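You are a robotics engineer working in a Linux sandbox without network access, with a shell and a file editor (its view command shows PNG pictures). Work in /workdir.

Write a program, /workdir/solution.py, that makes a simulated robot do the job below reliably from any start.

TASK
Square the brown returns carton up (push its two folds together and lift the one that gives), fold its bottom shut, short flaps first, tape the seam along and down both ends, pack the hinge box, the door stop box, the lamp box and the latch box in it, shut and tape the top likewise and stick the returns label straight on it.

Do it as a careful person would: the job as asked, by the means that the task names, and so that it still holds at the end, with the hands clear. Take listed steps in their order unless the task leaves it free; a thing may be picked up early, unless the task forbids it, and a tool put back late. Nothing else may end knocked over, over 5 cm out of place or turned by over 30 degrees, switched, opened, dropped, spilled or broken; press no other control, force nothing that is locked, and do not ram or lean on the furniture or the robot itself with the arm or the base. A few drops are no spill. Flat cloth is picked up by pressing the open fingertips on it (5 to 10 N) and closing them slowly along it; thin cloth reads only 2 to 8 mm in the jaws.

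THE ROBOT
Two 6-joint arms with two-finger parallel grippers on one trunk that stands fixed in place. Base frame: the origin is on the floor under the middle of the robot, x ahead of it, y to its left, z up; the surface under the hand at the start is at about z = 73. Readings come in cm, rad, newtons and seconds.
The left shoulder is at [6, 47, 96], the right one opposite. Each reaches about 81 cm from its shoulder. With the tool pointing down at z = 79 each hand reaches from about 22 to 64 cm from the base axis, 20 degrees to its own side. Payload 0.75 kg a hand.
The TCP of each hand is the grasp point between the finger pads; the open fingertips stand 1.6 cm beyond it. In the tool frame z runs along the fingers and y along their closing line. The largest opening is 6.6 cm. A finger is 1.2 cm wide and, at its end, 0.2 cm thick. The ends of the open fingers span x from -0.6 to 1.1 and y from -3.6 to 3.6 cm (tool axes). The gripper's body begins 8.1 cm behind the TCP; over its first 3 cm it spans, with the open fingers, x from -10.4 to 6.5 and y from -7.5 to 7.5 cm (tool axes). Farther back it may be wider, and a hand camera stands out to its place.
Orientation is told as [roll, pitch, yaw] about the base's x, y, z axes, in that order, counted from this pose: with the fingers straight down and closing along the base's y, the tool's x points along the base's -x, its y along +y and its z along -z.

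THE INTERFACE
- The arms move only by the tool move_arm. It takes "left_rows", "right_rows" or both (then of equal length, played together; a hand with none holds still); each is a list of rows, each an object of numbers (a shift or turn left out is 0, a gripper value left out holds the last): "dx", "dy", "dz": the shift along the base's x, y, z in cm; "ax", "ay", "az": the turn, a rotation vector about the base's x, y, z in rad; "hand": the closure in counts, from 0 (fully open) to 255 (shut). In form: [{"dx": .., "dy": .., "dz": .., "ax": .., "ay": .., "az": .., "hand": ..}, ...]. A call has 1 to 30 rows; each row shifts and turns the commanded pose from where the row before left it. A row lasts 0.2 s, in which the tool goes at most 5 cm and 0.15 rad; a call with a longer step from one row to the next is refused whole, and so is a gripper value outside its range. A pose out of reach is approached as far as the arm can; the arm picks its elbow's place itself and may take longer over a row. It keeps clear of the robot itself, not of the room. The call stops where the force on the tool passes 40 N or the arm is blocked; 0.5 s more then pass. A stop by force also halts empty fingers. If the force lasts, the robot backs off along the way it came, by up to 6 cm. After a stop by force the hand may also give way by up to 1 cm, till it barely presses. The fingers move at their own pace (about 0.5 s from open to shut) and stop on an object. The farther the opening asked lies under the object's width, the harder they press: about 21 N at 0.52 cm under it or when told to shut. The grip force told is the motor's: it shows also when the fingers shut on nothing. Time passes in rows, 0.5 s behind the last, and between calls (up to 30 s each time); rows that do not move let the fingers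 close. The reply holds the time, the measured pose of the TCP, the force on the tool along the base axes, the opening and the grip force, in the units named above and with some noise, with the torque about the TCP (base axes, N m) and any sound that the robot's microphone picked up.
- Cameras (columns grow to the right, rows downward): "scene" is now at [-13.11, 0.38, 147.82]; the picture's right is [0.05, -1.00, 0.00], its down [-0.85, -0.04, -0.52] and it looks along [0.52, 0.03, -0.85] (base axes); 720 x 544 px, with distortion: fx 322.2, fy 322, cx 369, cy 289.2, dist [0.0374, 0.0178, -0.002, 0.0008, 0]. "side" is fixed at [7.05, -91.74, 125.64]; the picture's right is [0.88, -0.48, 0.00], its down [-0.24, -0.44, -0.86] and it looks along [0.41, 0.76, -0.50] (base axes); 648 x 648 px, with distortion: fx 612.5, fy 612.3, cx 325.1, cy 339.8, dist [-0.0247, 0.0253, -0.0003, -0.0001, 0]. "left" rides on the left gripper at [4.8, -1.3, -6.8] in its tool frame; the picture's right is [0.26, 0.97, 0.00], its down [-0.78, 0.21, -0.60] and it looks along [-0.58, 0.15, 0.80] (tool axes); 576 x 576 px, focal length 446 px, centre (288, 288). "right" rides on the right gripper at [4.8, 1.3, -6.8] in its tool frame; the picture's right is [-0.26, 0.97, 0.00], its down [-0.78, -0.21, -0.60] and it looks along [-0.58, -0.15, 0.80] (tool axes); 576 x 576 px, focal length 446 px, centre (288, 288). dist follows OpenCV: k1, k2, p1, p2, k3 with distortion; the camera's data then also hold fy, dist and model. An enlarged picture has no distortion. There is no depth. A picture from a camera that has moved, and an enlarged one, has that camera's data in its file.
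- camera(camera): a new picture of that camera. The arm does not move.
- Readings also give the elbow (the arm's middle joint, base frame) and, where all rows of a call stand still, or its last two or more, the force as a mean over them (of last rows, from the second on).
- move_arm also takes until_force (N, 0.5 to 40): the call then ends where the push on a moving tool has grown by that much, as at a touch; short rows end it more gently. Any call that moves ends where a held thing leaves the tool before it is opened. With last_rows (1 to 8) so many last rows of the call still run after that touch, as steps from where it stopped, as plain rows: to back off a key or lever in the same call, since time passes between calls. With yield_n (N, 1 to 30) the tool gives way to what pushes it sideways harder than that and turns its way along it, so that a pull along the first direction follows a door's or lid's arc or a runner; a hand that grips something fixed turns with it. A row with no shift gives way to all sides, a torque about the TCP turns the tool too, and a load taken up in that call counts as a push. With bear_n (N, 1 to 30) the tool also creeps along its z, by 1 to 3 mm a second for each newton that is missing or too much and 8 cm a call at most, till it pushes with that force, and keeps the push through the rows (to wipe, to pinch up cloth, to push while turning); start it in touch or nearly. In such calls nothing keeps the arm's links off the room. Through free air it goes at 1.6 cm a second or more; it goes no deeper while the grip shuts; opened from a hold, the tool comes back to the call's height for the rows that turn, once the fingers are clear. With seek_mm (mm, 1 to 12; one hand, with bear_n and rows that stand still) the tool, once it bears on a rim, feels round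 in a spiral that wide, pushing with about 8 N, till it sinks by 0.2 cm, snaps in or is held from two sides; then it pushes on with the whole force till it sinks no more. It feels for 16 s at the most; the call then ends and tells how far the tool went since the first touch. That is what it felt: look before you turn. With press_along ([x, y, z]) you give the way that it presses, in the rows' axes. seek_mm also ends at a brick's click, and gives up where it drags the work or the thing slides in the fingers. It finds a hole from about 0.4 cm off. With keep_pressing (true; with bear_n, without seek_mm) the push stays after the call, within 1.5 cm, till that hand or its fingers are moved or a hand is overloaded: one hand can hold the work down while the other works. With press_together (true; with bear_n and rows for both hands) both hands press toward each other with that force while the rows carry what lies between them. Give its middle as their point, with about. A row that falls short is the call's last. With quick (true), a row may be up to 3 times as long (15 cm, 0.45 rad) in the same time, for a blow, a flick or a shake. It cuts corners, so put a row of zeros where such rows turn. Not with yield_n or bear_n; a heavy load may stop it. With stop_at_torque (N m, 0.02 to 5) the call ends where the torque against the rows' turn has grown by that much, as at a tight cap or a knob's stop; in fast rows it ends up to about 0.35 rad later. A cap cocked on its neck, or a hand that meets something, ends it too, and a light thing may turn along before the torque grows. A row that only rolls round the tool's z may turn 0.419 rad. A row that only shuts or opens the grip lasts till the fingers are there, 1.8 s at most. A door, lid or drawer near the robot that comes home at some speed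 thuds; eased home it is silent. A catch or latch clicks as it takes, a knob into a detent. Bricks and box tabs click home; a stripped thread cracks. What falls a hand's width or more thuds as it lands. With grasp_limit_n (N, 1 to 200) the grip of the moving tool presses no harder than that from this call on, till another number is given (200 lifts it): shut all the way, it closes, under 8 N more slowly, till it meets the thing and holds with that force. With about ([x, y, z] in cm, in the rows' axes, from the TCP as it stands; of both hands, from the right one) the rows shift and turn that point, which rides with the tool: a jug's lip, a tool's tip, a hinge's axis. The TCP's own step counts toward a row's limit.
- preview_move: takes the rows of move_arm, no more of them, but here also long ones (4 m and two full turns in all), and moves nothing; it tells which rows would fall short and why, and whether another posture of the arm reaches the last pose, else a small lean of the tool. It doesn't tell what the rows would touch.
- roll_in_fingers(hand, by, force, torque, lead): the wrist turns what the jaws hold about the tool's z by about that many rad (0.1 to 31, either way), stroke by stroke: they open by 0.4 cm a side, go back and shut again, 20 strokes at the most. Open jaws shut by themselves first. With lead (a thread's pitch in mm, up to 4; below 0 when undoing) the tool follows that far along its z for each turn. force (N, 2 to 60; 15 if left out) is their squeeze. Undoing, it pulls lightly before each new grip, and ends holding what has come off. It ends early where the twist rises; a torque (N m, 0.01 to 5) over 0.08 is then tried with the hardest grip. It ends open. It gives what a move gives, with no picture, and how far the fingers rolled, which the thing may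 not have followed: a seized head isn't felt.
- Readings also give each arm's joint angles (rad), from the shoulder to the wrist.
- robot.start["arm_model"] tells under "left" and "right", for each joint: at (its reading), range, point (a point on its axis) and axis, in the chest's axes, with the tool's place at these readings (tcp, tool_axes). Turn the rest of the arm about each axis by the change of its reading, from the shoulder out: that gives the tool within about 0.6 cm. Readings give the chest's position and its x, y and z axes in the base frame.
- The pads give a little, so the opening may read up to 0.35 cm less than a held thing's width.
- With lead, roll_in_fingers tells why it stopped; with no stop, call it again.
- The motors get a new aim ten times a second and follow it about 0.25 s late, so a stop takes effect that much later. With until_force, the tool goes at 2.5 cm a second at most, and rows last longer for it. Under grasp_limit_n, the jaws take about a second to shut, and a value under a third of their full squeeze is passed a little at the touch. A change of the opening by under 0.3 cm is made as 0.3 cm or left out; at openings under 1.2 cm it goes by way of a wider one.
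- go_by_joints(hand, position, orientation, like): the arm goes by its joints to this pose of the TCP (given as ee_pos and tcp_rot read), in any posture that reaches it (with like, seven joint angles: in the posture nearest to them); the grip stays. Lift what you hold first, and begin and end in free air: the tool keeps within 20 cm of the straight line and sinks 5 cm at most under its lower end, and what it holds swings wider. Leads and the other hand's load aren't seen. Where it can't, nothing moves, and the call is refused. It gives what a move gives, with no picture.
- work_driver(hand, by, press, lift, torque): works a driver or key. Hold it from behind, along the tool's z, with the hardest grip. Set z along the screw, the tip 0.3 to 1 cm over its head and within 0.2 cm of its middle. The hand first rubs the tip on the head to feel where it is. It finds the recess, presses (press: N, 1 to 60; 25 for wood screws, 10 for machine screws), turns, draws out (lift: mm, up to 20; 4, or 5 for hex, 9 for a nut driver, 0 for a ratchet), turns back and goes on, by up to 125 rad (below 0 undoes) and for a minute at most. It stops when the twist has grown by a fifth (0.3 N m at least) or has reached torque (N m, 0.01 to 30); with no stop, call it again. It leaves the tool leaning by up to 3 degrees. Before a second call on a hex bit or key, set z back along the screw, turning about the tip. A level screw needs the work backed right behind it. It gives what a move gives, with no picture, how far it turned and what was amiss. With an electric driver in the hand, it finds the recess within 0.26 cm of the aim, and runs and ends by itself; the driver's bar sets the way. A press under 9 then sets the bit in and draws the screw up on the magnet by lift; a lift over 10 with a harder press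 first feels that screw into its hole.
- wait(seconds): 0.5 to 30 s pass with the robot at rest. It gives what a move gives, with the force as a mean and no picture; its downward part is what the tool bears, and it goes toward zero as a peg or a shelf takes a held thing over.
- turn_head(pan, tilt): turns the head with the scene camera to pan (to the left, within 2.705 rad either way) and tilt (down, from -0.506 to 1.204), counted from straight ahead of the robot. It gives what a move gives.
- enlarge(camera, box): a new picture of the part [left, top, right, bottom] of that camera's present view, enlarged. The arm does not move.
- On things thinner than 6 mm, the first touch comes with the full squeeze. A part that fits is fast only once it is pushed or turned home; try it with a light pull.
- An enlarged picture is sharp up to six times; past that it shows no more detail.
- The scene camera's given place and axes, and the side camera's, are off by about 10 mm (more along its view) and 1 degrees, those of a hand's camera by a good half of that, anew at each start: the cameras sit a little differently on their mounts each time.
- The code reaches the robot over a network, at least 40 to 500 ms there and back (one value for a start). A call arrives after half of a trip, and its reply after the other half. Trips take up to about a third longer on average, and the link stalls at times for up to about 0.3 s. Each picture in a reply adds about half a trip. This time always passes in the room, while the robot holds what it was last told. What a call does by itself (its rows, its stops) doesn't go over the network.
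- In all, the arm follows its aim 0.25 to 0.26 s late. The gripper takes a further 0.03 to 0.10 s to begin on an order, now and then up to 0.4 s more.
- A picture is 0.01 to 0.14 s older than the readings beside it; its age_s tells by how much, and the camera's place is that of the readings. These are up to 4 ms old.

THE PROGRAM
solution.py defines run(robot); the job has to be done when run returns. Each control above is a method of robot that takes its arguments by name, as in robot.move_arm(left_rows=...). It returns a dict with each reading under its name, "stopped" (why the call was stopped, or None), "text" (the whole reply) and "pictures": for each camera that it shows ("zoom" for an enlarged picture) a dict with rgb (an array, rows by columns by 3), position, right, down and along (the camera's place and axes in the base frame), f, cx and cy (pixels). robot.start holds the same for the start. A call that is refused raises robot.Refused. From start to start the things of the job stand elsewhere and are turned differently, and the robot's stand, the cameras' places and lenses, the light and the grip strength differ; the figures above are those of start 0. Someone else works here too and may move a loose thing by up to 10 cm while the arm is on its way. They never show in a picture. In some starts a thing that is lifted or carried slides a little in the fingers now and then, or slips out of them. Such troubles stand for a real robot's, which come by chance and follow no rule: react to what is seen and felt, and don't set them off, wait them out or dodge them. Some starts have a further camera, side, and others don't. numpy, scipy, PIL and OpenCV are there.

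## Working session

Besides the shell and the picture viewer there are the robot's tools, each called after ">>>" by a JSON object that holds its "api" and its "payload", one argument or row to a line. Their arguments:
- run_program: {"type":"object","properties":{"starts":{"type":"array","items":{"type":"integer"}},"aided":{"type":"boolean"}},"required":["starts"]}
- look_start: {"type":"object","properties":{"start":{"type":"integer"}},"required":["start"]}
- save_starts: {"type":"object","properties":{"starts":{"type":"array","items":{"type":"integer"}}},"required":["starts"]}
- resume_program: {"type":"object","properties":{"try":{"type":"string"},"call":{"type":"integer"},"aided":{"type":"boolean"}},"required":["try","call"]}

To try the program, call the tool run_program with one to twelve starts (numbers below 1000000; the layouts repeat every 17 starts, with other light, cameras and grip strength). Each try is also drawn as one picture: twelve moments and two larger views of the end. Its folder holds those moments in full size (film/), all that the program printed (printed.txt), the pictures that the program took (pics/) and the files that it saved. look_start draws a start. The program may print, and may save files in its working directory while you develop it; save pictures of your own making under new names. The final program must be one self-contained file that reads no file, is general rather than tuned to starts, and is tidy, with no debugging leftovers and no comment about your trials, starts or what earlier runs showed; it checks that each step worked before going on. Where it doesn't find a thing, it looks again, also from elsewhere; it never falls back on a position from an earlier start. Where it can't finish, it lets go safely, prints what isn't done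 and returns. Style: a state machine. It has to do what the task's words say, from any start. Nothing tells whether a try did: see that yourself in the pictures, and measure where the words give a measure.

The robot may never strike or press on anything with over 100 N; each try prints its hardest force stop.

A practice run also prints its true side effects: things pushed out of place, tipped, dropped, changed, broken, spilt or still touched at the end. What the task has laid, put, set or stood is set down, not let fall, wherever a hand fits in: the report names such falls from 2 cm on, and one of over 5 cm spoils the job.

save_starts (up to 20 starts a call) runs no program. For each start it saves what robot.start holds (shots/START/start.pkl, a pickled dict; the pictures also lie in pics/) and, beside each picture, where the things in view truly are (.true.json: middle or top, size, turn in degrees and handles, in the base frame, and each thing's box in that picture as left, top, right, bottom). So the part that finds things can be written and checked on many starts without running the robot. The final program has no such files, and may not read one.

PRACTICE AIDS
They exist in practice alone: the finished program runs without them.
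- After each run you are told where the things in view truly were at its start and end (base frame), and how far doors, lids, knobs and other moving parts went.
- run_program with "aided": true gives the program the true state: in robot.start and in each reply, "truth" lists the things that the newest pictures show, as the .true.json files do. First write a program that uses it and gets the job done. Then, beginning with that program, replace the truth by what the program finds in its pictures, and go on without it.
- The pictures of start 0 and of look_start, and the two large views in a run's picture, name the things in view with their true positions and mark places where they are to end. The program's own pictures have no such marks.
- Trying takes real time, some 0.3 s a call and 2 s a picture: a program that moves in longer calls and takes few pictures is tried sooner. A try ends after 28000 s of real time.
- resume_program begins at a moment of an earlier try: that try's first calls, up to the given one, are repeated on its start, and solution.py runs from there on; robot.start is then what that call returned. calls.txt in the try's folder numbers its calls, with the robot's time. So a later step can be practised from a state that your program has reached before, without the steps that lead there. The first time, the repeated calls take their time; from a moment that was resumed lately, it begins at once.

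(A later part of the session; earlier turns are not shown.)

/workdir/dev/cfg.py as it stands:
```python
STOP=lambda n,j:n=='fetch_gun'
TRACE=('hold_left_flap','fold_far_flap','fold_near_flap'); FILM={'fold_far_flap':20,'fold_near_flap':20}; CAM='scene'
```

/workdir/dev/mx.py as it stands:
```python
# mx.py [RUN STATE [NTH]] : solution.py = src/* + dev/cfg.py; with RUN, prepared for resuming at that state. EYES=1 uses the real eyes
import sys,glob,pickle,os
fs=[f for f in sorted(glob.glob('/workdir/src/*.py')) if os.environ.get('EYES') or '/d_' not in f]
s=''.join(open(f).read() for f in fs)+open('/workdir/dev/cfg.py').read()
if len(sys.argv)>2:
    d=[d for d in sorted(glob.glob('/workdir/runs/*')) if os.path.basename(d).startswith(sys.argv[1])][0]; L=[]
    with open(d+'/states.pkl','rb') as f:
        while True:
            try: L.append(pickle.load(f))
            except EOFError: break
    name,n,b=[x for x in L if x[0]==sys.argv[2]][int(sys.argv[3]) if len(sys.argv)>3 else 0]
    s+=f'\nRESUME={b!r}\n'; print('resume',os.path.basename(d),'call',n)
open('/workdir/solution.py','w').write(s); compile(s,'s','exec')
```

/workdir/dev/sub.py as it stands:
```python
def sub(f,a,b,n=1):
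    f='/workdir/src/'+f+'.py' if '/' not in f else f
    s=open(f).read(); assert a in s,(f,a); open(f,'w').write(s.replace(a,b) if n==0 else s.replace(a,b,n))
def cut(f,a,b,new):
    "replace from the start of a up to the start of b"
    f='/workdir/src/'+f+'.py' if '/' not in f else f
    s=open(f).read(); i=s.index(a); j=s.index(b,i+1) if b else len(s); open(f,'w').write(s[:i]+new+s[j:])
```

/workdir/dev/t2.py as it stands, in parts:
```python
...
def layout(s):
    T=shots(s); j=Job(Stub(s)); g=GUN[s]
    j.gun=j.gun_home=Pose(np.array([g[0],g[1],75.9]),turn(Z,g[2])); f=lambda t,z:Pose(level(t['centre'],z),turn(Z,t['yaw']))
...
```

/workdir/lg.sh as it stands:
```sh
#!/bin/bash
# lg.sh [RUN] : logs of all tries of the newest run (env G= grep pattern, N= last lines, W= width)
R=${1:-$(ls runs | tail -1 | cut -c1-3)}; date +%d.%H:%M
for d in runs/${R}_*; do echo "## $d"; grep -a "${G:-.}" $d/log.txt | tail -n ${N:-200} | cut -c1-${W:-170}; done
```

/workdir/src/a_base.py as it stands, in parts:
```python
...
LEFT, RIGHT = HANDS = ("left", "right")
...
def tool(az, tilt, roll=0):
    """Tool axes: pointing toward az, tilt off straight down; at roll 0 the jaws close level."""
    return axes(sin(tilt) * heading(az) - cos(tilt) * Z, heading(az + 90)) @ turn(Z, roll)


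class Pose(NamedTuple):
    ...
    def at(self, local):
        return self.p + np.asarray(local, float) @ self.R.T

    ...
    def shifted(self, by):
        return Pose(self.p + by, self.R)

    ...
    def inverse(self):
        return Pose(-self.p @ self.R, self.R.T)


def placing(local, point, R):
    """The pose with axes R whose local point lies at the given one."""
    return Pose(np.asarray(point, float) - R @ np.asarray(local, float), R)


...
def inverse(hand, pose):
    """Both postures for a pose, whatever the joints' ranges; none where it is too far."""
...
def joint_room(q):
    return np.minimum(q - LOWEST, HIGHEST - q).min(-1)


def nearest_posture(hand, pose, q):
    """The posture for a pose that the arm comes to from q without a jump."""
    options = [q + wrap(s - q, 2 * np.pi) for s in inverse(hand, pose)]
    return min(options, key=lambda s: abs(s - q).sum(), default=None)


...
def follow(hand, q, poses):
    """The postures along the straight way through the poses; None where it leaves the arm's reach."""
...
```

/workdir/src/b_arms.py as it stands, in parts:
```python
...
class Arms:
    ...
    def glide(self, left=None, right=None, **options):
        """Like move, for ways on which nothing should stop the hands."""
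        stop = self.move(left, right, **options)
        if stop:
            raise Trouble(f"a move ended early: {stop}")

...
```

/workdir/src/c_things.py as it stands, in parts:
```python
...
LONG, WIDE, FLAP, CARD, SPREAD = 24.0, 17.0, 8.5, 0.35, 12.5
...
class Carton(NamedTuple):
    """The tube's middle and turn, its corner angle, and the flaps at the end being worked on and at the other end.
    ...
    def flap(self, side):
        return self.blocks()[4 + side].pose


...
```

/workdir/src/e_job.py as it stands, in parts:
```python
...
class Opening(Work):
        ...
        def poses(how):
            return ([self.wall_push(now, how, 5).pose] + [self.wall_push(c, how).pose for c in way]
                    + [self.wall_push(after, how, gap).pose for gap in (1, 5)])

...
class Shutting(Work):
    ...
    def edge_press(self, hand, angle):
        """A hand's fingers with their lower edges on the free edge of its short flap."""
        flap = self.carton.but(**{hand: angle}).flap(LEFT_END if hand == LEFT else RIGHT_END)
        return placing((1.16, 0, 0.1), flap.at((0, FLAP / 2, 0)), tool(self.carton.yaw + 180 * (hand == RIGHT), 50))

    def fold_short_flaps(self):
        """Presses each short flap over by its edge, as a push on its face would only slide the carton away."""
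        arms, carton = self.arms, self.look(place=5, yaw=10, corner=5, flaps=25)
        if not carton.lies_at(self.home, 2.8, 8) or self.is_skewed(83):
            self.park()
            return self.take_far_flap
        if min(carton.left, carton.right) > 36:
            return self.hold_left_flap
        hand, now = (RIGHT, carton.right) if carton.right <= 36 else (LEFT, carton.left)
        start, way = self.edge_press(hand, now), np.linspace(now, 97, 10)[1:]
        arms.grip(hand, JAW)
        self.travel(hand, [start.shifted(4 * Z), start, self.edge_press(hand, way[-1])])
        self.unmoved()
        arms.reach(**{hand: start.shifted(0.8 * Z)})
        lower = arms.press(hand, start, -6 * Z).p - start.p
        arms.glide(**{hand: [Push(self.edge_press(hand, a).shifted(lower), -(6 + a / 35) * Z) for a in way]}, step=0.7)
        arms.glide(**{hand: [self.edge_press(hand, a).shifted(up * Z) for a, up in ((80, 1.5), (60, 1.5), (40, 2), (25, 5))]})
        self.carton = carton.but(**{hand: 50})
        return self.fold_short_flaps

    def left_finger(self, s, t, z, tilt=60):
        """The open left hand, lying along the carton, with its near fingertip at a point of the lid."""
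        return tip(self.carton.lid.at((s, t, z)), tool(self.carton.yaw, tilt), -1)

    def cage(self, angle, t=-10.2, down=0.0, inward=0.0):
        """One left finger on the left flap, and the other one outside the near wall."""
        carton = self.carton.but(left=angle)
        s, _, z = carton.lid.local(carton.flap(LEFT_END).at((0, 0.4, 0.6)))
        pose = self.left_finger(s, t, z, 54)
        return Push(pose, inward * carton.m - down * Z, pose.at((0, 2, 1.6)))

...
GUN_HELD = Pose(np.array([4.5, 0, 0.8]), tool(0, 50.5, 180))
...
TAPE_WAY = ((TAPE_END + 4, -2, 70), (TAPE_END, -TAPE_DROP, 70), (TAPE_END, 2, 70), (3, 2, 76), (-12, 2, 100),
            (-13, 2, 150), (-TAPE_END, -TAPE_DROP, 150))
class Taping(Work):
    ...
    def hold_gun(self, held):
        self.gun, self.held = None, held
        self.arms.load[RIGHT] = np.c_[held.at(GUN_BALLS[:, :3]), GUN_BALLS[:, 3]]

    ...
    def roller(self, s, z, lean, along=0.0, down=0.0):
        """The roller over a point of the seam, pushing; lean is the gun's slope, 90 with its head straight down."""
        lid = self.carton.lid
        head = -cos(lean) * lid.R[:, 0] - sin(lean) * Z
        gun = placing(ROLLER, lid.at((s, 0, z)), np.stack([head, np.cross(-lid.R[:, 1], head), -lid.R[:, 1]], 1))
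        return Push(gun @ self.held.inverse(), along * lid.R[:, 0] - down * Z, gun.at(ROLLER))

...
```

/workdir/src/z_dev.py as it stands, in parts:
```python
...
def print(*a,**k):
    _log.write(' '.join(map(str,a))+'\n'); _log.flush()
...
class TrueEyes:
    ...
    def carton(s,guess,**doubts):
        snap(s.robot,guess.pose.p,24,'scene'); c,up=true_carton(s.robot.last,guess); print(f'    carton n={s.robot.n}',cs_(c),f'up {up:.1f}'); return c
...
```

```bash
cd /workdir && ./lg.sh
```

```text
30.03:23
## runs/076_start14
== fold_short_flaps n=99 t=135.8
    carton n=101 (38.6,-22.2) yaw -58 roll 0 th 90.2 N0 F-7 L0 R-0 | 1 0 -1 1 up 0.1
    carton n=105 (38.6,-22.2) yaw -58 roll -0 th 90.2 N0 F-7 L0 R-0 | 1 0 -1 1 up 0.1
== fold_short_flaps n=109 t=151.2
    carton n=110 (38.4,-23.4) yaw -53 roll 0 th 87.7 N0 F-9 L0 R49 | 1 1 -1 1 up 0.1
    carton n=114 (38.5,-23.4) yaw -53 roll 0 th 87.7 N0 F-9 L0 R49 | 1 1 -1 1 up 0.1
FAILED     stop = self.move(left, right, **options)
  File "solution.py", line 438, in move
    planned = {h: self.commands(h, fine[h] + fine[h][-1:] * rest) for h in ways}
                  ~~~~~~~~~~~~~^^^^^^^^^^^^^^^^^^^^^^^^^^^^^^^^^^
  File "solution.py", line 415, in commands
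    raise Trouble(f"the {hand} arm can't reach {push.pose.p.round()}")
<run_path>.Trouble: the left arm can't reach [ 36. -21.  94.]
   n=120 t=159.3 l p[ 31.5 -14.2 100.4] err[ 0.  -0.1  0. ] P[-0. -0. -6.] F[0.2 0.4 9.2] w6.59
   n=120 t=159.3 r p[ 42.9 -28.8 105.1] err[-0.1 -0.  -0.2] P[0. 0. 0.] F[ 0.1  0.2 -3. ] w6.59
```

```bash
cd /workdir && cat > /tmp/p.py <<'EOF'
exec(open('/workdir/dev/sub.py').read())
sub('e_job','''        return placing((1.16, 0, 0.1), flap.at((0, FLAP / 2, 0)), tool(self.carton.yaw + 180 * (hand == RIGHT), 50))''',
'''        R = tool(self.carton.yaw, 56) if hand == LEFT else tool(self.carton.yaw + 180, 50)
        return placing((1.16, 0, 0.1), flap.at((0, FLAP / 2, 0)), R)''')
sub('e_job','> 36:','> 30:'); sub('e_job','<= 36','<= 30')
sub('e_job','''        start, way = self.edge_press(hand, now), np.linspace(now, 97, 10)[1:]
''','''        start = self.edge_press(hand, now)
        way = [a for a in np.linspace(now, 92, 12)[1:] if a < 60 or reaches(hand, self.edge_press(hand, a))]
''')
sub('e_job','''        arms.glide(**{hand: [self.edge_press(hand, a).shifted(up * Z) for a, up in ((80, 1.5), (60, 1.5), (40, 2), (25, 5))]})''',
'''        arms.glide(**{hand: [self.edge_press(hand, a).shifted(up * Z) for a, up in ((60, 1.5), (40, 2), (25, 5))]})''')
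sub('a_base','def nearest_posture(','''def reaches(hand, pose):
    return any(joint_room(q) > 0.12 for q in inverse(hand, pose))


def nearest_posture(''')
EOF
python3 /tmp/p.py; python3 dev/mx.py 076 fold_short_flaps 1
```

```text
resume 076_start14 call 109
```

>>> {"api": "resume_program", "payload": {
  "try": "076_start14",
  "call": 109,
  "aided": true
}}

```text
start 14: the program ran to its end; ended at 226 s after 95 calls; force stops 0; side effects: returns carton back bottom is still touched; returns carton front bottom is still touched; picture: runs/077_start14/film.png
truly, at the start (base frame, cm): brown returns carton middle [42.0, -11.8, 73.2], turned -90.0 degrees; hinge box middle [32.9, 24.1, 74.9], turned -95.0 degrees; brown returns carton inside top [37.5, -11.8, 81.8], turned -90.0 degrees; door stop box middle [31.9, 13.9, 75.4], turned -95.0 degrees; lamp box middle [40.7, 23.3, 76.3], turned -95.0 degrees; latch box middle [39.9, 13.1, 75.1], turned -95.0 degrees; returns label middle [51.9, 15.7, 80.5], turned -90.0 degrees; brown returns carton left bottom flap middle [33.0, -8.3, 73.9], turned to 0.0 degrees (shut 90.0, open 0.0); brown returns carton front bottom flap middle [32.6, -11.8, 73.2], turned to 0.0 degrees (shut 90.0, open 0.0); brown returns carton left wall middle [42.0, -8.3, 73.9], turned to 2.0 degrees (shut 90.0, open 0.0); brown returns carton back bottom flap middle [32.6, -28.8, 74.2], turned to 0.0 degrees (shut 90.0, open 0.0); brown returns carton back wall middle [42.0, -28.8, 74.2], turned to 178.0 degrees (shut 90.0, open 0.0); brown returns carton left top flap middle [51.0, -8.3, 73.9], turned to 0.0 degrees (shut 90.0, open 0.0); brown returns carton front top flap middle [51.4, -11.8, 73.2], turned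 to 0.0 degrees (shut 90.0, open 0.0); brown returns carton right bottom flap middle [33.0, -32.3, 73.5], turned to -0.0 degrees (shut 90.0, open 0.0); spares tray middle [36.4, 18.5, 73.6], turned -95.0 degrees
truly, at the end (base frame, cm): brown returns carton middle [26.8, -24.8, 86.6], turned -67.0 degrees; hinge box middle [32.9, 24.1, 74.9], turned -95.0 degrees; brown returns carton inside top [34.7, -21.4, 91.1], turned -67.0 degrees; door stop box middle [31.9, 13.9, 75.4], turned -95.0 degrees; lamp box middle [40.7, 23.3, 76.3], turned -95.0 degrees; returns label middle [51.9, 15.7, 80.5], turned -90.0 degrees; brown returns carton left bottom flap middle [31.7, -13.8, 91.3], turned to 90.0 degrees (shut 90.0, open 0.0); brown returns carton left wall middle [29.8, -9.9, 86.6], turned to 92.1 degrees (shut 90.0, open 0.0); brown returns carton front bottom flap middle [30.7, -23.1, 91.7], turned to 90.3 degrees (shut 90.0, open 0.0); brown returns carton back bottom flap middle [38.5, -19.1, 91.7], turned to 90.3 degrees (shut 90.0, open 0.0); brown returns carton back wall middle [42.5, -17.4, 86.6], turned to 87.9 degrees (shut 90.0, open 0.0); brown returns carton right bottom flap middle [37.6, -28.4, 91.3], turned to 90.0 degrees (shut 90.0, open 0.0); brown returns carton left top flap middle [29.8, -9.8, 77.6], turned to -1.3 degrees (shut 90.0, open 0.0); brown returns carton front top flap middle [27.0, -24.8, 77.3], turned to 3.1 degrees (shut 90.0, open 0.0); brown returns carton right wall middle [39.4, -32.3, 86.6], turned to 92.1 degrees (shut 90.0, open 0.0); brown returns carton right top flap middle [39.4, -32.3, 77.7], turned to 0.7 degrees (shut 90.0, open 0.0)
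truly, parts that move: brown returns carton left bottom flap turns from 90 (shut) to 0 (open) degrees: 0 at the start, 0 to 115.9 on the way, 90 at the end; brown returns carton front bottom flap turns from 90 (shut) to 0 (open) degrees: 0 at the start, -1.6 to 90.3 on the way, 90.3 at the end; brown returns carton left wall turns from 90 (shut) to 0 (open) degrees: 2 at the start, 2 to 92.3 on the way, 92.1 at the end; brown returns carton back bottom flap turns from 90 (shut) to 0 (open) degrees: 0 at the start, -9.7 to 90.5 on the way, 90.3 at the end; brown returns carton back wall turns from 90 (shut) to 0 (open) degrees: 178 at the start, 87.7 to 178 on the way, 87.9 at the end; brown returns carton left top flap turns from 90 (shut) to 0 (open) degrees: 0 at the start, -1.4 to 0 on the way, -1.3 at the end; brown returns carton front top flap turns from 90 (shut) to 0 (open) degrees: 0 at the start, -0.7 to 3.4 on the way, 3.1 at the end; brown returns carton right bottom flap turns from 90 (shut) to 0 (open) degrees: -0 at the start, -0 to 159.9 on the way, 90 at the end
```

```bash
cd /workdir && ./lg.sh
```

```text
30.03:27
## runs/077_start14
== fold_short_flaps n=109 t=151.2
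    carton n=111 (38.4,-23.4) yaw -53 roll 0 th 87.7 N0 F-9 L0 R49 | 1 1 -1 1 up 0.1
    carton n=115 (38.5,-23.4) yaw -53 roll 0 th 87.7 N0 F-9 L0 R49 | 1 1 -1 1 up 0.1
== fold_short_flaps n=121 t=166.6
    carton n=122 (37.0,-20.4) yaw -53 roll 0 th 87.7 N-0 F-9 L46 R49 | 1 1 -1 1 up 0.1
== hold_left_flap n=122 t=166.6
   n=123 t=167.5 l p[ 34.  -16.8 104.8] err[-0.6 -0.3  0.2] P[0. 0. 0.] F[  5.3 -14.1   0.6] w6.59
   n=124 t=168.9 l p[ 24.4 -13.  106.4] err[ 0.1  0.  -0.1] P[0. 0. 0.] F[  1.4 -10.7   1.5] w6.59
   n=125 t=169.8 l p[ 21.2 -11.1 100.2] err[0.1 0.1 0.2] P[0. 0. 0.] F[  0.6 -10.3  -0.4] w6.59
    carton n=126 (37.0,-20.4) yaw -53 roll 0 th 87.7 N-0 F-9 L46 R49 | 1 1 -1 1 up 0.1
   n=127 t=170.7 l p[ 22.6 -12.4  99.2] err[-0.3  0.1  0.1] P[0. 0. 0.] F[-1.3  8.7 -0.3] w6.59
   n=128 t=171.5 l p[ 22.7 -12.4  99.2] err[-0.4  0.1  0.1] P[0. 0. 0.] F[1.  2.7 0.3] w6.59
   n=129 t=172.2 l p[ 22.2 -12.5  99.1] err[0.1 0.1 0.1] P[0. 0. 0.] F[0.2 0.8 0.3] w6.59
   n=130 t=173.4 l p[ 24.  -15.5  96.6] err[ 0.7 -0.1 -0.3] P[0. 0. 0.] F[-2.   9.7 -0.3] w6.59
   n=131 t=174.1 l p[ 24.6 -15.6  96.3] err[ 0.1 -0.  -0. ] P[0. 0. 0.] F[-2.1 10.1  0.4] w6.59
   n=132 t=175.1 l p[ 25.2 -16.5  94.5] err[ 0.5 -0.3  0.5] P[ 0.   0.  -3.5] F[-2.5  9.7  2.6] w6.59
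   n=133 t=175.9 l p[ 25.6 -17.   94.7] err[0.1 0.1 0.3] P[ 0.   0.  -3.5] F[-2.8 11.4  0.2] w6.59
   n=134 t=176.6 l p[ 25.6 -17.   94.8] err[0.  0.2 0.2] P[ 0.   0.  -3.5] F[-3.1 10.8  0.8] w6.59
   n=135 t=177.4 l p[ 26.  -17.4  94.2] err[ 0.1  0.1 -0.4] P[ 0.   0.  -5.2] F[-3.3  9.1  5.7] w6.59
   n=136 t=178.1 l p[ 26.1 -17.6  93.9] err[-0.1  0.3 -0.2] P[ 0.   0.  -5.2] F[-1.5  2.3  5.4] w6.59
   n=137 t=178.9 l p[ 26.1 -17.6  93.8] err[-0.1  0.3  0. ] P[ 0.   0.  -5.2] F[ 1.7 -9.6  6.8] w6.58
   n=138 t=179.7 l p[ 26.6 -17.6  92.6] err[-0.4  0.  -0.2] P[ 0.  0. -7.] F[ 0.1 -2.4  7.2] w6.59
   n=139 t=180.4 l p[ 26.8 -17.4  92.4] err[-0.6 -0.1 -0. ] P[ 0.  0. -7.] F[ 1.  -2.7  7.8] w6.59
   n=140 t=181.2 l p[ 26.4 -17.5  92.3] err[-0.2 -0.1  0.1] P[ 0.  0. -7.] F[1.4 0.1 6.6] w6.59
    carton n=141 (37.9,-21.2) yaw -52 roll 0 th 87.8 N-1 F-9 L98 R49 | 0 1 -1 1 up 0.1
== crease_right_flap n=141 t=181.2
== fold_far_flap n=150 t=192.6
      ~ (37.7,-20.7) yaw -53 roll 0 th 87.7 N-1 F-9 L104 R102 | 0 1 -1 1 up 0.1
   n=152 t=193.8 r p[ 44.9 -30.9  99.7] err[ 0.1  0.5 -0.3] P[0. 0. 0.] F[ 0.4  0.4 -3.2] w0.0
   n=153 t=195.3 r p[ 50.8 -21.3 111.8] err[ 0.1 -0.   0.2] P[0. 0. 0.] F[-2.6 -1.6 -4.1] w0.0
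   n=154 t=196.7 r p[ 47.9 -11.8  99.4] err[ 0.1 -0.1 -0. ] P[0. 0. 0.] F[-9.4 -5.6 -2.8] w0.0
    carton n=155 (37.7,-20.7) yaw -53 roll 0 th 87.7 N-1 F-9 L106 R102 | 0 1 -1 1 up 0.1
      ~ (37.7,-20.8) yaw -53 roll 0 th 87.8 N-1 F-7 L106 R88 | 1 1 -1 1 up 0.1
   n=157 t=197.6 r p[ 47.1 -12.5  98.6] err[-0.3 -0.   0. ] P[0. 0. 0.] F[11.2  5.9  1.9] w0.0
      ~ (37.4,-20.8) yaw -55 roll -0 th 89.2 N-1 F-7 L106 R85 | 1 1 -1 1 up 0.1
   n=159 t=198.5 r p[ 46.8 -12.7  98.7] err[ 0.1  0.1 -0. ] P[0. 0. 0.] F[9.6 5.8 1.7] w0.0
      ~ (36.8,-19.5) yaw -57 roll 0 th 87.6 N-1 F-6 L116 R84 | -1 1 -1 1 up 0.1
   n=161 t=199.6 l p[ 28.6 -15.8  90.3] err[-0.6 -1.3  2.1] P[ 3.2  2.4 -7. ] F[  1.8 -11.6   0.4] w6.59
      ~ (34.5,-21.1) yaw -67 roll -0 th 92.3 N-2 F52 L116 R86 | 3 1 -1 1 up 0.1
   n=163 t=203.1 l p[ 27.  -16.3  90.4] err[ 1.  -0.8  1.9] P[ 2.4  1.8 -7. ] F[-2.8 -2.3 -0.3] w6.59
   n=163 t=203.1 r p[ 39.  -18.3  96.3] err[-0.1 -0.3 -1.7] P[-2.4 -1.8 -6. ] F[ 5.8  3.8 22.8] w0.0
      ~ (34.8,-20.9) yaw -67 roll -0 th 92.1 N-2 F90 L114 R92 | 1 1 -1 1 up 0.1
   n=165 t=204.2 l p[ 27.2 -16.3  90.6] err[ 0.7 -0.8  1.8] P[ 0.  0. -7.] F[-1.5  3.7  1.1] w6.59
   n=165 t=204.2 r p[ 38.6 -18.5  93.5] err[ 0.4  0.  -0.2] P[ -0.  -0. -12.] F[ 3.2  3.  16.4] w0.0
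      ~ (34.9,-21.0) yaw -67 roll -0 th 92.1 N-1 F90 L94 R92 | 0 4 -1 1 up 0.1
   n=167 t=206.1 l p[ 26.1 -17.8  98.4] err[ 0.6 -0.1  0. ] P[0. 0. 0.] F[ 1.4 -3.3 -3.2] w6.59
    carton n=168 (34.9,-21.0) yaw -67 roll -0 th 92.1 N-1 F90 L94 R92 | 0 4 -1 1 up 0.1
== fold_near_flap n=168 t=206.1
      ~ (34.9,-21.0) yaw -67 roll -0 th 92.1 N-1 F90 L92 R92 | 0 4 -1 1 up 0.1
   n=170 t=207.5 l p[ 24.9 -16.4  98.2] err[ 0.7 -0.   0. ] P[0. 0. 0.] F[  0.7 -11.   -2.4] w6.59
      ~ (34.9,-21.0) yaw -67 roll -0 th 92.1 N-1 F90 L92 R92 | 0 4 -1 1 up 0.1
   n=172 t=208.4 l p[ 25.6 -16.2  98.1] err[-0.  -0.2  0.1] P[0. 0. 0.] F[ 0.3 -6.5 -3. ] w6.59
      ~ (34.9,-21.0) yaw -67 roll -0 th 92.1 N-1 F90 L91 R92 | 0 4 -1 1 up 0.1
   n=174 t=209.3 l p[ 25.6 -16.1  98.1] err[ 0.  -0.2  0.1] P[0. 0. 0.] F[-0.3 -0.5 -2.7] w6.59
      ~ (34.9,-21.0) yaw -67 roll 0 th 92.1 N5 F90 L91 R92 | 0 4 -1 1 up 0.1
   n=176 t=210.4 l p[ 27.6 -15.5  98. ] err[-0.2 -0.1 -0.1] P[3.7 1.6 0. ] F[ -1.4 -10.1  -2.6] w6.59
      ~ (35.0,-21.0) yaw -67 roll -0 th 92.1 N10 F90 L90 R90 | 0 5 -1 1 up 0.1
   n=178 t=211.5 l p[ 28.1 -15.3  97.9] err[ 0.7  0.3 -0.3] P[ 4.6  2.  -1. ] F[ -2.7 -10.5  -1.2] w6.59
      ~ (35.0,-20.9) yaw -67 roll -0 th 92.1 N12 F90 L90 R90 | 0 5 -1 1 up 0.1
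   n=180 t=212.3 l p[ 28.3 -15.3  97.9] err[ 0.5  0.3 -0.3] P[ 4.6  2.  -1. ] F[ -5.2 -11.    0.9] w6.59
      ~ (35.1,-20.9) yaw -67 roll -0 th 92.1 N14 F90 L90 R90 | 0 5 -1 1 up 0.1
   n=182 t=213.2 l p[ 28.4 -15.2  97.8] err[ 0.4  0.2 -0.2] P[ 4.6  2.  -1. ] F[ -4.4 -12.1   1.7] w6.59
      ~ (35.1,-20.9) yaw -67 roll -0 th 92.1 N32 F90 L90 R90 | 0 6 -1 1 up 0.1
   n=184 t=214.3 l p[ 29.8 -14.7  97.2] err[ 0.4  0.3 -0.2] P[ 4.6  2.  -2. ] F[-7.2 -1.2  6. ] w6.59
      ~ (35.1,-20.9) yaw -67 roll -0 th 92.1 N38 F90 L90 R90 | 0 6 -1 1 up 0.1
   n=186 t=215.2 l p[ 30.2 -14.5  96.8] err[-0.   0.1  0.2] P[ 4.6  2.  -2. ] F[-5.8 -6.1  5.6] w6.59
      ~ (35.1,-20.9) yaw -67 roll -0 th 92.1 N61 F90 L90 R90 | 0 6 -1 1 up 0.1
   n=188 t=216.3 l p[ 31.4 -13.9  95.3] err[-0.2 -0.1  0.7] P[ 3.7  1.6 -4. ] F[-4.7 -5.6  4.9] w6.59
      ~ (35.0,-20.9) yaw -67 roll -0 th 92.1 N73 F90 L90 R90 | 0 5 -1 1 up 0.1
   n=190 t=217.3 l p[ 33.3 -12.8  95. ] err[-2.  -1.1  1.1] P[ 3.7  1.6 -4. ] F[-2.5  1.2  3.2] w6.59
      ~ (35.0,-21.0) yaw -67 roll -0 th 92.1 N68 F90 L90 R90 | 0 5 -1 1 up 0.1
   n=192 t=218.2 l p[ 32.5 -13.2  95.1] err[-1.2 -0.8  0.9] P[ 3.7  1.6 -4. ] F[-1.4  2.8  1.6] w6.59
      ~ (35.0,-21.0) yaw -67 roll -0 th 92.1 N67 F90 L90 R90 | 0 5 -1 1 up 0.1
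   n=194 t=219.2 l p[ 32.2 -13.4  95. ] err[-0.4 -0.3 -0.4] P[ 1.8  0.8 -6. ] F[-1.1 -0.9  5.8] w6.59
      ~ (35.0,-21.0) yaw -67 roll 0 th 92.1 N72 F90 L90 R90 | 0 4 -1 1 up 0.1
   n=196 t=220.1 l p[ 32.2 -13.4  94.5] err[-0.5 -0.4  0.2] P[ 1.8  0.8 -6. ] F[0.7 2.3 6.9] w6.59
      ~ (34.9,-21.0) yaw -67 roll 0 th 92.1 N70 F90 L90 R90 | 0 4 -1 1 up 0.0
   n=198 t=221.2 l p[ 30.9 -14.   94.1] err[0.8 0.2 0.5] P[ 1.8  0.8 -6. ] F[-2.7  8.7  6.3] w6.59
      ~ (35.0,-21.0) yaw -67 roll 0 th 92.1 N90 F90 L90 R90 | 0 4 -1 1 up 0.1
   n=200 t=222.3 l p[ 30.9 -13.9  92.6] err[0.9 0.2 0.4] P[ -0.  -0. -15.] F[ 0.  -3.3 15. ] w6.59
      ~ (34.6,-21.1) yaw -67 roll -0 th 92.1 N90 F90 L90 R90 | 3 2 -1 1 up 0.1
   n=202 t=224.2 r p[ 38.3 -18.8 103.6] err[ 0.3  0.3 -0.1] P[0. 0. 0.] F[-0.3  0.2 -2.9] w0.0
   n=203 t=226.2 r p[ 27.  -54.1 101. ] err[-0.   0.1 -0. ] P[0. 0. 0.] F[ 4.3 -2.   3. ] w0.0
    carton n=204 (34.6,-21.1) yaw -67 roll -0 th 92.1 N90 F90 L90 R90 | 3 2 -1 1 up 0.1
== fetch_gun n=204 t=226.2
```

```bash
cd /workdir && cat dev/off.py dev/t2.py | head -60; cat dev/t4.py | head -70
```

```text
# offline: load the program's modules with a stub robot
import glob,pickle,os,sys,tempfile
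os.chdir(tempfile.mkdtemp())
exec(''.join(open(f).read() for f in sorted(glob.glob('/workdir/src/*.py')) if os.environ.get('EYES') or '/d_' not in f))
print=builtins.print
def shots(s):
    import json
    T={}
    for f in glob.glob(f'/workdir/shots/{s}/pics/*.true.json'):
        for t in json.load(open(f))['things']: T[t['name'].replace('brown returns carton','C')]=t
    return T
class Stub:
    class Refused(Exception): pass
    def __init__(s,n=0): s.start=pickle.load(open(f'/workdir/shots/{n}/start.pkl','rb'))
def pk(path):
    L=[]
    with open(path,'rb') as f:
        while True:
            try: L.append(pickle.load(f))
            except EOFError: return L
def rundir(r): return [d for d in sorted(glob.glob('/workdir/runs/*')) if os.path.basename(d).startswith(r)][0]
def thaw(r,state,nth=0):
    name,n,T,data=pickle.loads([x for x in pk(rundir(r)+'/states.pkl') if x[0]==state][nth][2])
    j=Job.__new__(Job); j.__dict__=_thaw(data); return j,T
exec(open('/workdir/dev/off.py').read())
GUN={0:(32,-64,11),1:(33,-62,5),2:(34,-56,9),3:(37,-70,8),4:(36,-70,4),5:(40,-63,3),6:(41,-54,3),7:(42,-65,1),8:(34.3,-46.9,20),9:(36,-57,11),10:(38,-60,11),11:(34,-69,6),12:(37,-67,5),13:(36,-56.9,9),14:(34.5,-60.5,11),15:(41,-69,5),16:(45,-49,7)}
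def layout(s):
    T=shots(s); j=Job(Stub(s)); g=GUN[s]
    j.gun=j.gun_home=Pose(np.array([g[0],g[1],75.9]),turn(Z,g[2])); f=lambda t,z:Pose(level(t['centre'],z),turn(Z,t['yaw']))
    j.tray=f(T['spares tray'],73); j.boxes={n:block(T[n]['centre'],BOXES[n],T[n]['yaw']) for n in BOXES}; j.label=f(T['returns label'],80.5).turned(Z,90,np.array(T['returns label']['centre']))
    j.carton=true_carton(T,Carton(42,-22,-90,**FLAT))[0]; return j
if __name__=='__main__':
  for s in range(17):
    j=layout(s); now=j.carton; t=time.time()
    places=[now.but(x=x,y=y,yaw=yaw) for x in np.arange(PINCH_X,35,-2) for y in np.arange(-34,-12,1.5) for yaw in(-90,-82)]
    g=max(places,key=lambda c:min(j.opening_room(c),2.2)-0.04*(PINCH_X-c.x)-0.03*abs(c.yaw+90)-0.02*abs(c.y-now.y))
    print(s,cs_(now)[:40],'%.1f'%j.opening_room(now),'->',cs_(g)[:24],'%.1f'%j.opening_room(g),'%.1fs'%(time.time()-t))
# offline dry run of the whole state machine on an ideal kinematic robot: finds reach and planning gaps in all layouts
exec(open('/workdir/dev/t2.py').read().split("if __name__")[0])
class Kin:
    class Refused(Exception): pass
    def __init__(s,n):
        s.start=pickle.load(open(f'/workdir/shots/{n}/start.pkl','rb')); s.n=0; s.t=0
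def dry(s,verbose=False,first='drag_flat',home=None):
    j=layout(s); a=j.arms; q={h:a.posture(h) for h in HANDS}; w={h:JAW for h in HANDS}; low=[99,'']; name=['']
    if home: j.home=home(j)
    a.pose=lambda h:forward(h,q[h]); a.posture=lambda h:q[h]; a.opening=lambda h:w[h]; a.heard=lambda:'rip'; a.wait=lambda *x:None
    def chk(h):
        r=Space(h,a.carried(h),FURNITURE+j.others('label',*( [j.due] if name[0] in('stow','hand_over') else []),*(['gun'] if 'gun' in name[0] else [])),a.balls(LEFT if h==RIGHT else RIGHT))
        g=r.gaps(q[h])[1]; g[:8,0]=9; g[len(hand_balls(h,1)):len(a.carried(h)),0]=9
        if name[0] in('stow','hand_over'): g[len(hand_balls(h,1)):len(a.carried(h))]=9
        if g.min()<low[0]: low[:]=g.min(),f'{h[0]} ball{np.unravel_index(g.argmin(),g.shape)[0]} obst{np.unravel_index(g.argmin(),g.shape)[1]}/{g.shape[1]}'
        jr=joint_room(q[h])
        if jr<0 and abs(q[h][4])>.35: print('      joint',name[0],h,q[h].round(2).tolist())
    def send(aims,grip,options):
        for i in range(len(next(iter(aims.values())))):
            for h in aims:
                n=nearest_posture(h,aims[h][i],q[h])
                if n is None: raise Trouble(f'{h} out of reach {aims[h][i].p}')
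                q[h]=n
            for h in aims: chk(h)
        for h in aims: q[h]=nearest_posture(h,a.goal[h].pose,q[h])
    def swing(h,x): q[h]=x; a.goal[h]=Push(forward(h,x))
    def grip(h,o,limit=200):
        w[h]=o if o else 2*j.boxes[j.due].half[1] if limit<100 else 2 if name[0]=='fetch_gun' else .3; return w[h]
    def carry(frames,f):
        rel={h:frames[0].inverse()@a.pose(h) for h in HANDS}
        for h in HANDS: a.goal[h]=Push(frames[-1]@rel[h])
        send({h:[F@rel[h] for F in frames] for h in HANDS},{},{})
    a.send,a.swing,a.grip,a.carry_between=send,swing,grip,carry
    class E:
        def carton(s,g,**d): return g.but(corner=91) if name[0]=='square_up' and g.corner>80 else g.but(left=105,right=max(g.right,55)) if name[0]=='crease_right_flap' else g
        def gun(s,n): return n
        def held_gun(s,g): return g
        def box(s,n,near): return near
        def label(s,n): return n
        def __getattr__(s,n): return lambda *a,**k: True
    j.eyes=E()
    for h in HANDS: swing(h,a.best_posture(h,[PARK[h]])[0])
    state=getattr(j,first); t0=time.time(); out=[]
    while state:
        name[0]=state.__name__; low[:]=99,''; t=time.time()
        try: state=state()
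        except Trouble as e: out.append(f'{name[0]} FAILS: {e}'); state=None
        if verbose or low[0]<0 or time.time()-t>8: out.append(f'{name[0]} {low[0]:.1f} {low[1]} {time.time()-t:.0f}s')
    print(s,f'{time.time()-t0:.0f}s',' | '.join(out),flush=True)
if __name__=='__main__':
    for s in map(int,sys.argv[1:]): dry(s,os.environ.get('V'))
```

```bash
cd /workdir && cat > /tmp/w.py <<'EOF'
exec(open('/workdir/dev/t2.py').read().split("if __name__")[0])
j=layout(14); j.hold_gun(GUN_HELD.inverse())
def jr(h,poses):
    ways=[follow(h,q,poses[1:]) for q in inverse(h,poses[0])]
    return max([joint_room(w).min() for w in ways if w is not None],default=-1)
for top in (0,1):
  print('top',top,'  cols y=-16,-19,-22,-25,-28: right tape way / left hold')
  for yaw in (-45,-52,-59,-66,-73,-80):
    for x in (35,38.5,42):
        out=[]
        for y in (-16,-19,-22,-25,-28):
            j.carton=Carton(x,y,yaw,near=90,far=90,left=90,right=90,**(dict(other_near=90,other_far=90,other_left=90,other_right=90) if top else {}))
            out.append('%5.2f/%5.2f'%(jr(RIGHT,[j.roller(*s).pose for s in TAPE_WAY]),jr(LEFT,[j.left_finger(-6.5,-3.3,0.6),j.cage(95).pose])))
        print(yaw,x,' '.join(out))
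EOF
python3 /tmp/w.py; cat > dev/cfg.py <<'EOF'
STOP=lambda n,j:n=='lay_on_side'
TRACE=('tape_right_end','tape_left_end','return_gun','fetch_gun'); FILM={'tape_right_end':22,'tape_left_end':22}; CAM='side'
EOF
python3 dev/mx.py 077 fetch_gun
```

```text
top 0   cols y=-16,-19,-22,-25,-28: right tape way / left hold
-45 35  0.45/ 0.54  0.47/ 0.43  0.48/ 0.30  0.49/ 0.08  0.50/-1.00
-45 38.5  0.52/ 0.52  0.54/ 0.41  0.56/ 0.28  0.57/-1.00  0.57/-1.00
-45 42  0.55/ 0.49  0.61/ 0.38  0.63/ 0.23  0.64/-1.00  0.61/-1.00
-52 35  0.33/ 0.62  0.37/ 0.52  0.40/ 0.41  0.42/ 0.27  0.44/-1.00
-52 38.5  0.37/ 0.59  0.44/ 0.50  0.47/ 0.39  0.49/ 0.24  0.51/-1.00
-52 42  0.38/ 0.56  0.50/ 0.47  0.53/ 0.35  0.56/ 0.18  0.58/-1.00
-59 35 -1.00/ 0.68  0.25/ 0.59  0.31/ 0.49  0.34/ 0.37  0.37/ 0.22
-59 38.5 -1.00/ 0.65  0.31/ 0.56  0.37/ 0.46  0.41/ 0.34  0.44/ 0.17
-59 42 -1.00/ 0.61  0.31/ 0.52  0.43/ 0.42  0.47/ 0.29  0.50/ 0.07
-66 35 -1.00/ 0.72 -1.00/ 0.57  0.18/ 0.54  0.25/ 0.44  0.29/ 0.31
-66 38.5 -1.00/ 0.67 -1.00/ 0.60  0.23/ 0.51  0.30/ 0.40  0.35/ 0.27
-66 42 -1.00/ 0.62 -1.00/ 0.54  0.17/ 0.45  0.36/ 0.35  0.41/ 0.20
-73 35 -1.00/ 0.71 -1.00/ 0.63 -1.00/ 0.55  0.12/ 0.46  0.20/ 0.35
-73 38.5 -1.00/ 0.66 -1.00/ 0.58 -1.00/ 0.50  0.05/ 0.40  0.25/ 0.28
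-73 42 -1.00/ 0.60 -1.00/ 0.52 -1.00/ 0.43 -1.00/ 0.33  0.29/ 0.19
-80 35 -1.00/ 0.68 -1.00/ 0.61 -1.00/ 0.53 -1.00/ 0.43  0.07/ 0.32
-80 38.5 -1.00/ 0.62 -1.00/ 0.55 -1.00/ 0.47 -1.00/ 0.37 -1.00/ 0.24
-80 42 -1.00/ 0.56 -1.00/ 0.48 -1.00/ 0.39 -1.00/ 0.28 -1.00/ 0.11
top 1   cols y=-16,-19,-22,-25,-28: right tape way / left hold
-45 35  0.39/ 0.40  0.48/ 0.30  0.56/ 0.18  0.60/ 0.01  0.61/-1.00
-45 38.5  0.41/ 0.38  0.50/ 0.28  0.58/ 0.16  0.65/-0.04  0.68/-1.00
-45 42  0.42/ 0.36  0.51/ 0.26  0.59/ 0.12  0.64/-1.00  0.61/-1.00
-52 35  0.24/ 0.46  0.36/ 0.38  0.45/ 0.28  0.53/ 0.16  0.55/-0.05
-52 38.5  0.26/ 0.44  0.37/ 0.36  0.46/ 0.26  0.54/ 0.13  0.62/-1.00
-52 42  0.26/ 0.42  0.37/ 0.33  0.47/ 0.22  0.55/ 0.08  0.62/-1.00
-59 35  0.01/ 0.52  0.20/ 0.44  0.33/ 0.35  0.42/ 0.25  0.48/ 0.11
-59 38.5  0.02/ 0.49  0.21/ 0.41  0.33/ 0.32  0.43/ 0.22  0.51/ 0.07
-59 42  0.01/ 0.46  0.21/ 0.38  0.33/ 0.29  0.43/ 0.17  0.51/-0.01
-66 35 -1.00/ 0.54 -1.00/ 0.48  0.17/ 0.40  0.30/ 0.31  0.40/ 0.19
-66 38.5 -1.00/ 0.50 -1.00/ 0.44  0.16/ 0.36  0.30/ 0.27  0.40/ 0.15
-66 42 -1.00/ 0.46 -1.00/ 0.39  0.15/ 0.31  0.28/ 0.22  0.39/ 0.09
-73 35 -1.00/ 0.53 -1.00/ 0.47 -1.00/ 0.40  0.14/ 0.32  0.28/ 0.22
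-73 38.5 -1.00/ 0.49 -1.00/ 0.42 -1.00/ 0.35  0.12/ 0.26  0.27/ 0.16
-73 42 -1.00/ 0.44 -1.00/ 0.37 -1.00/ 0.29  0.09/ 0.20  0.24/ 0.07
-80 35 -1.00/ 0.51 -1.00/ 0.45 -1.00/ 0.38 -1.00/ 0.29  0.13/ 0.19
-80 38.5 -1.00/ 0.46 -1.00/ 0.40 -1.00/ 0.32 -1.00/ 0.23  0.09/ 0.12
-80 42 -1.00/ 0.41 -1.00/ 0.34 -1.00/ 0.26 -1.00/ 0.15  0.02/ 0.01
resume 077_start14 call 204
```

>>> {"api": "resume_program", "payload": {
  "try": "077_start14",
  "call": 204,
  "aided": true
}}

```text
start 14: the program ran to its end; ended at 242 s after 15 calls; force stops 0; side effects: returns carton back bottom is still touched; returns carton front bottom is still touched; returns gun is still touched; picture: runs/078_start14/film.png
truly, at the start (base frame, cm): brown returns carton middle [42.0, -11.8, 73.2], turned -90.0 degrees; hinge box middle [32.9, 24.1, 74.9], turned -95.0 degrees; brown returns carton inside top [37.5, -11.8, 81.8], turned -90.0 degrees; door stop box middle [31.9, 13.9, 75.4], turned -95.0 degrees; lamp box middle [40.7, 23.3, 76.3], turned -95.0 degrees; latch box middle [39.9, 13.1, 75.1], turned -95.0 degrees; returns label middle [51.9, 15.7, 80.5], turned -90.0 degrees; brown returns carton left bottom flap middle [33.0, -8.3, 73.9], turned to 0.0 degrees (shut 90.0, open 0.0); brown returns carton front bottom flap middle [32.6, -11.8, 73.2], turned to 0.0 degrees (shut 90.0, open 0.0); brown returns carton left wall middle [42.0, -8.3, 73.9], turned to 2.0 degrees (shut 90.0, open 0.0); brown returns carton back bottom flap middle [32.6, -28.8, 74.2], turned to 0.0 degrees (shut 90.0, open 0.0); brown returns carton back wall middle [42.0, -28.8, 74.2], turned to 178.0 degrees (shut 90.0, open 0.0); brown returns carton left top flap middle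 [51.0, -8.3, 73.9], turned to 0.0 degrees (shut 90.0, open 0.0); brown returns carton front top flap middle [51.4, -11.8, 73.2], turned to 0.0 degrees (shut 90.0, open 0.0); brown returns carton right bottom flap middle [33.0, -32.3, 73.5], turned to -0.0 degrees (shut 90.0, open 0.0); spares tray middle [36.4, 18.5, 73.6], turned -95.0 degrees
truly, at the end (base frame, cm): brown returns carton middle [26.8, -24.8, 86.6], turned -67.0 degrees; hinge box middle [32.9, 24.1, 74.9], turned -95.0 degrees; brown returns carton inside top [34.7, -21.4, 91.1], turned -67.0 degrees; door stop box middle [31.9, 13.9, 75.4], turned -95.0 degrees; lamp box middle [40.7, 23.3, 76.3], turned -95.0 degrees; latch box middle [39.9, 13.1, 75.1], turned -95.0 degrees; returns label middle [51.9, 15.7, 80.5], turned -90.0 degrees; brown returns carton left bottom flap middle [31.7, -13.8, 91.3], turned to 90.0 degrees (shut 90.0, open 0.0); blue tape gun middle [43.6, -55.5, 98.7], turned 10.0 degrees; brown returns carton left wall middle [29.8, -9.9, 86.6], turned to 92.1 degrees (shut 90.0, open 0.0); brown returns carton front bottom flap middle [30.7, -23.1, 91.7], turned to 90.3 degrees (shut 90.0, open 0.0); brown returns carton back bottom flap middle [38.5, -19.1, 91.7], turned to 90.3 degrees (shut 90.0, open 0.0); brown returns carton back wall middle [42.5, -17.4, 86.6], turned to 87.9 degrees (shut 90.0, open 0.0); brown returns carton right bottom flap middle [37.6, -28.4, 91.3], turned to 90.0 degrees (shut 90.0, open 0.0); brown returns carton left top flap middle [29.8, -9.8, 77.6], turned to -1.3 degrees (shut 90.0, open 0.0); brown returns carton front top flap middle [27.0, -24.8, 77.3], turned to 3.1 degrees (shut 90.0, open 0.0)
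truly, parts that move: brown returns carton left bottom flap turns from 90 (shut) to 0 (open) degrees: 0 at the start, 0 to 115.9 on the way, 90 at the end; brown returns carton front bottom flap turns from 90 (shut) to 0 (open) degrees: 0 at the start, -1.6 to 90.3 on the way, 90.3 at the end; brown returns carton left wall turns from 90 (shut) to 0 (open) degrees: 2 at the start, 2 to 92.3 on the way, 92.1 at the end; brown returns carton back bottom flap turns from 90 (shut) to 0 (open) degrees: 0 at the start, -9.7 to 90.5 on the way, 90.3 at the end; brown returns carton back wall turns from 90 (shut) to 0 (open) degrees: 178 at the start, 87.7 to 178 on the way, 87.9 at the end; brown returns carton left top flap turns from 90 (shut) to 0 (open) degrees: 0 at the start, -1.4 to 0 on the way, -1.3 at the end; brown returns carton front top flap turns from 90 (shut) to 0 (open) degrees: 0 at the start, -0.7 to 3.4 on the way, 3.1 at the end; brown returns carton right bottom flap turns from 90 (shut) to 0 (open) degrees: -0 at the start, -0 to 159.9 on the way, 90 at the end
```

```bash
cd /workdir && G='^ *[^ ~]' ./lg.sh
```

```text
30.03:31
## runs/078_start14
== fetch_gun n=204 t=226.3
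   n=208 t=228.2 r p[ 27. -54. 101.] err[0. 0. 0.] P[0. 0. 0.] F[-0.3 -0.5 -0.5] w6.59
   n=209 t=229.7 r p[ 34.8 -52.2  93. ] err[0. 0. 0.] P[0. 0. 0.] F[1.3 0.  2. ] w6.59
   n=210 t=231.2 r p[ 34.1 -59.1  82.8] err[ 0.1 -0.1  0. ] P[0. 0. 0.] F[ 2.1 -0.6  1.6] w6.59
   n=212 t=232.4 r p[ 37.3 -58.6  78. ] err[ 0.3 -0.  -0.1] P[0. 0. 0.] F[-3.8  1.5  3.2] w6.59
   n=213 t=233.2 r p[ 37.8 -58.6  78. ] err[-0.1  0.1 -0. ] P[0. 0. 0.] F[-5.4  2.8  2.1] w6.59
   n=214 t=234.2 r p[ 39.5 -58.3  75.5] err[-0.2  0.1 -0. ] P[0. 0. 0.] F[-3.1  1.6  3.4] w6.59
   n=215 t=235.3 r p[ 39.6 -58.3  75.6] err[-0.3  0.1 -0.1] P[0. 0. 0.] F[-2.9  0.9  2.2] w2.18
   n=216 t=239.3 r p[ 39.5 -58.   85.2] err[-0.2 -0.2  0.3] P[0. 0. 4.] F[ 0.5  1.  -8.9] w2.18
   n=217 t=241.9 r p[ 39.6 -58.   99.1] err[-0.3 -0.3  0.4] P[0. 0. 4.] F[ 0.6 -0.1 -8.3] w2.18
== tape_right_end n=217 t=241.9
FAILED     ~~~~~~~~~~~^^^^^^^^^^^^^^^^^^^^^^^^^^^^^^^^^^^^^^^^^^^^^^^^^^^^^^^^^^^^^^^^^^^^
  File "solution.py", line 765, in travel
    self.arms.travel(hand, poses, self.others(*without) + self.carton.blocks(), gently)
  File "solution.py", line 535, in travel
    raise Trouble(f"the {hand} arm has no posture for {poses[0].p.round()}")
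<run_path>.Trouble: the right arm has no posture for [ 45. -46. 106.]
   n=219 t=241.9 l p[ 31.  -13.9  92.6] err[0.8 0.2 0.4] P[ -0.  -0. -15.] F[-1.  -0.8 15.5] w6.59
   n=219 t=241.9 r p[ 39.6 -58.   99.1] err[-0.3 -0.3  0.4] P[0. 0. 4.] F[ 0.6 -0.1 -8.3] w2.18
```

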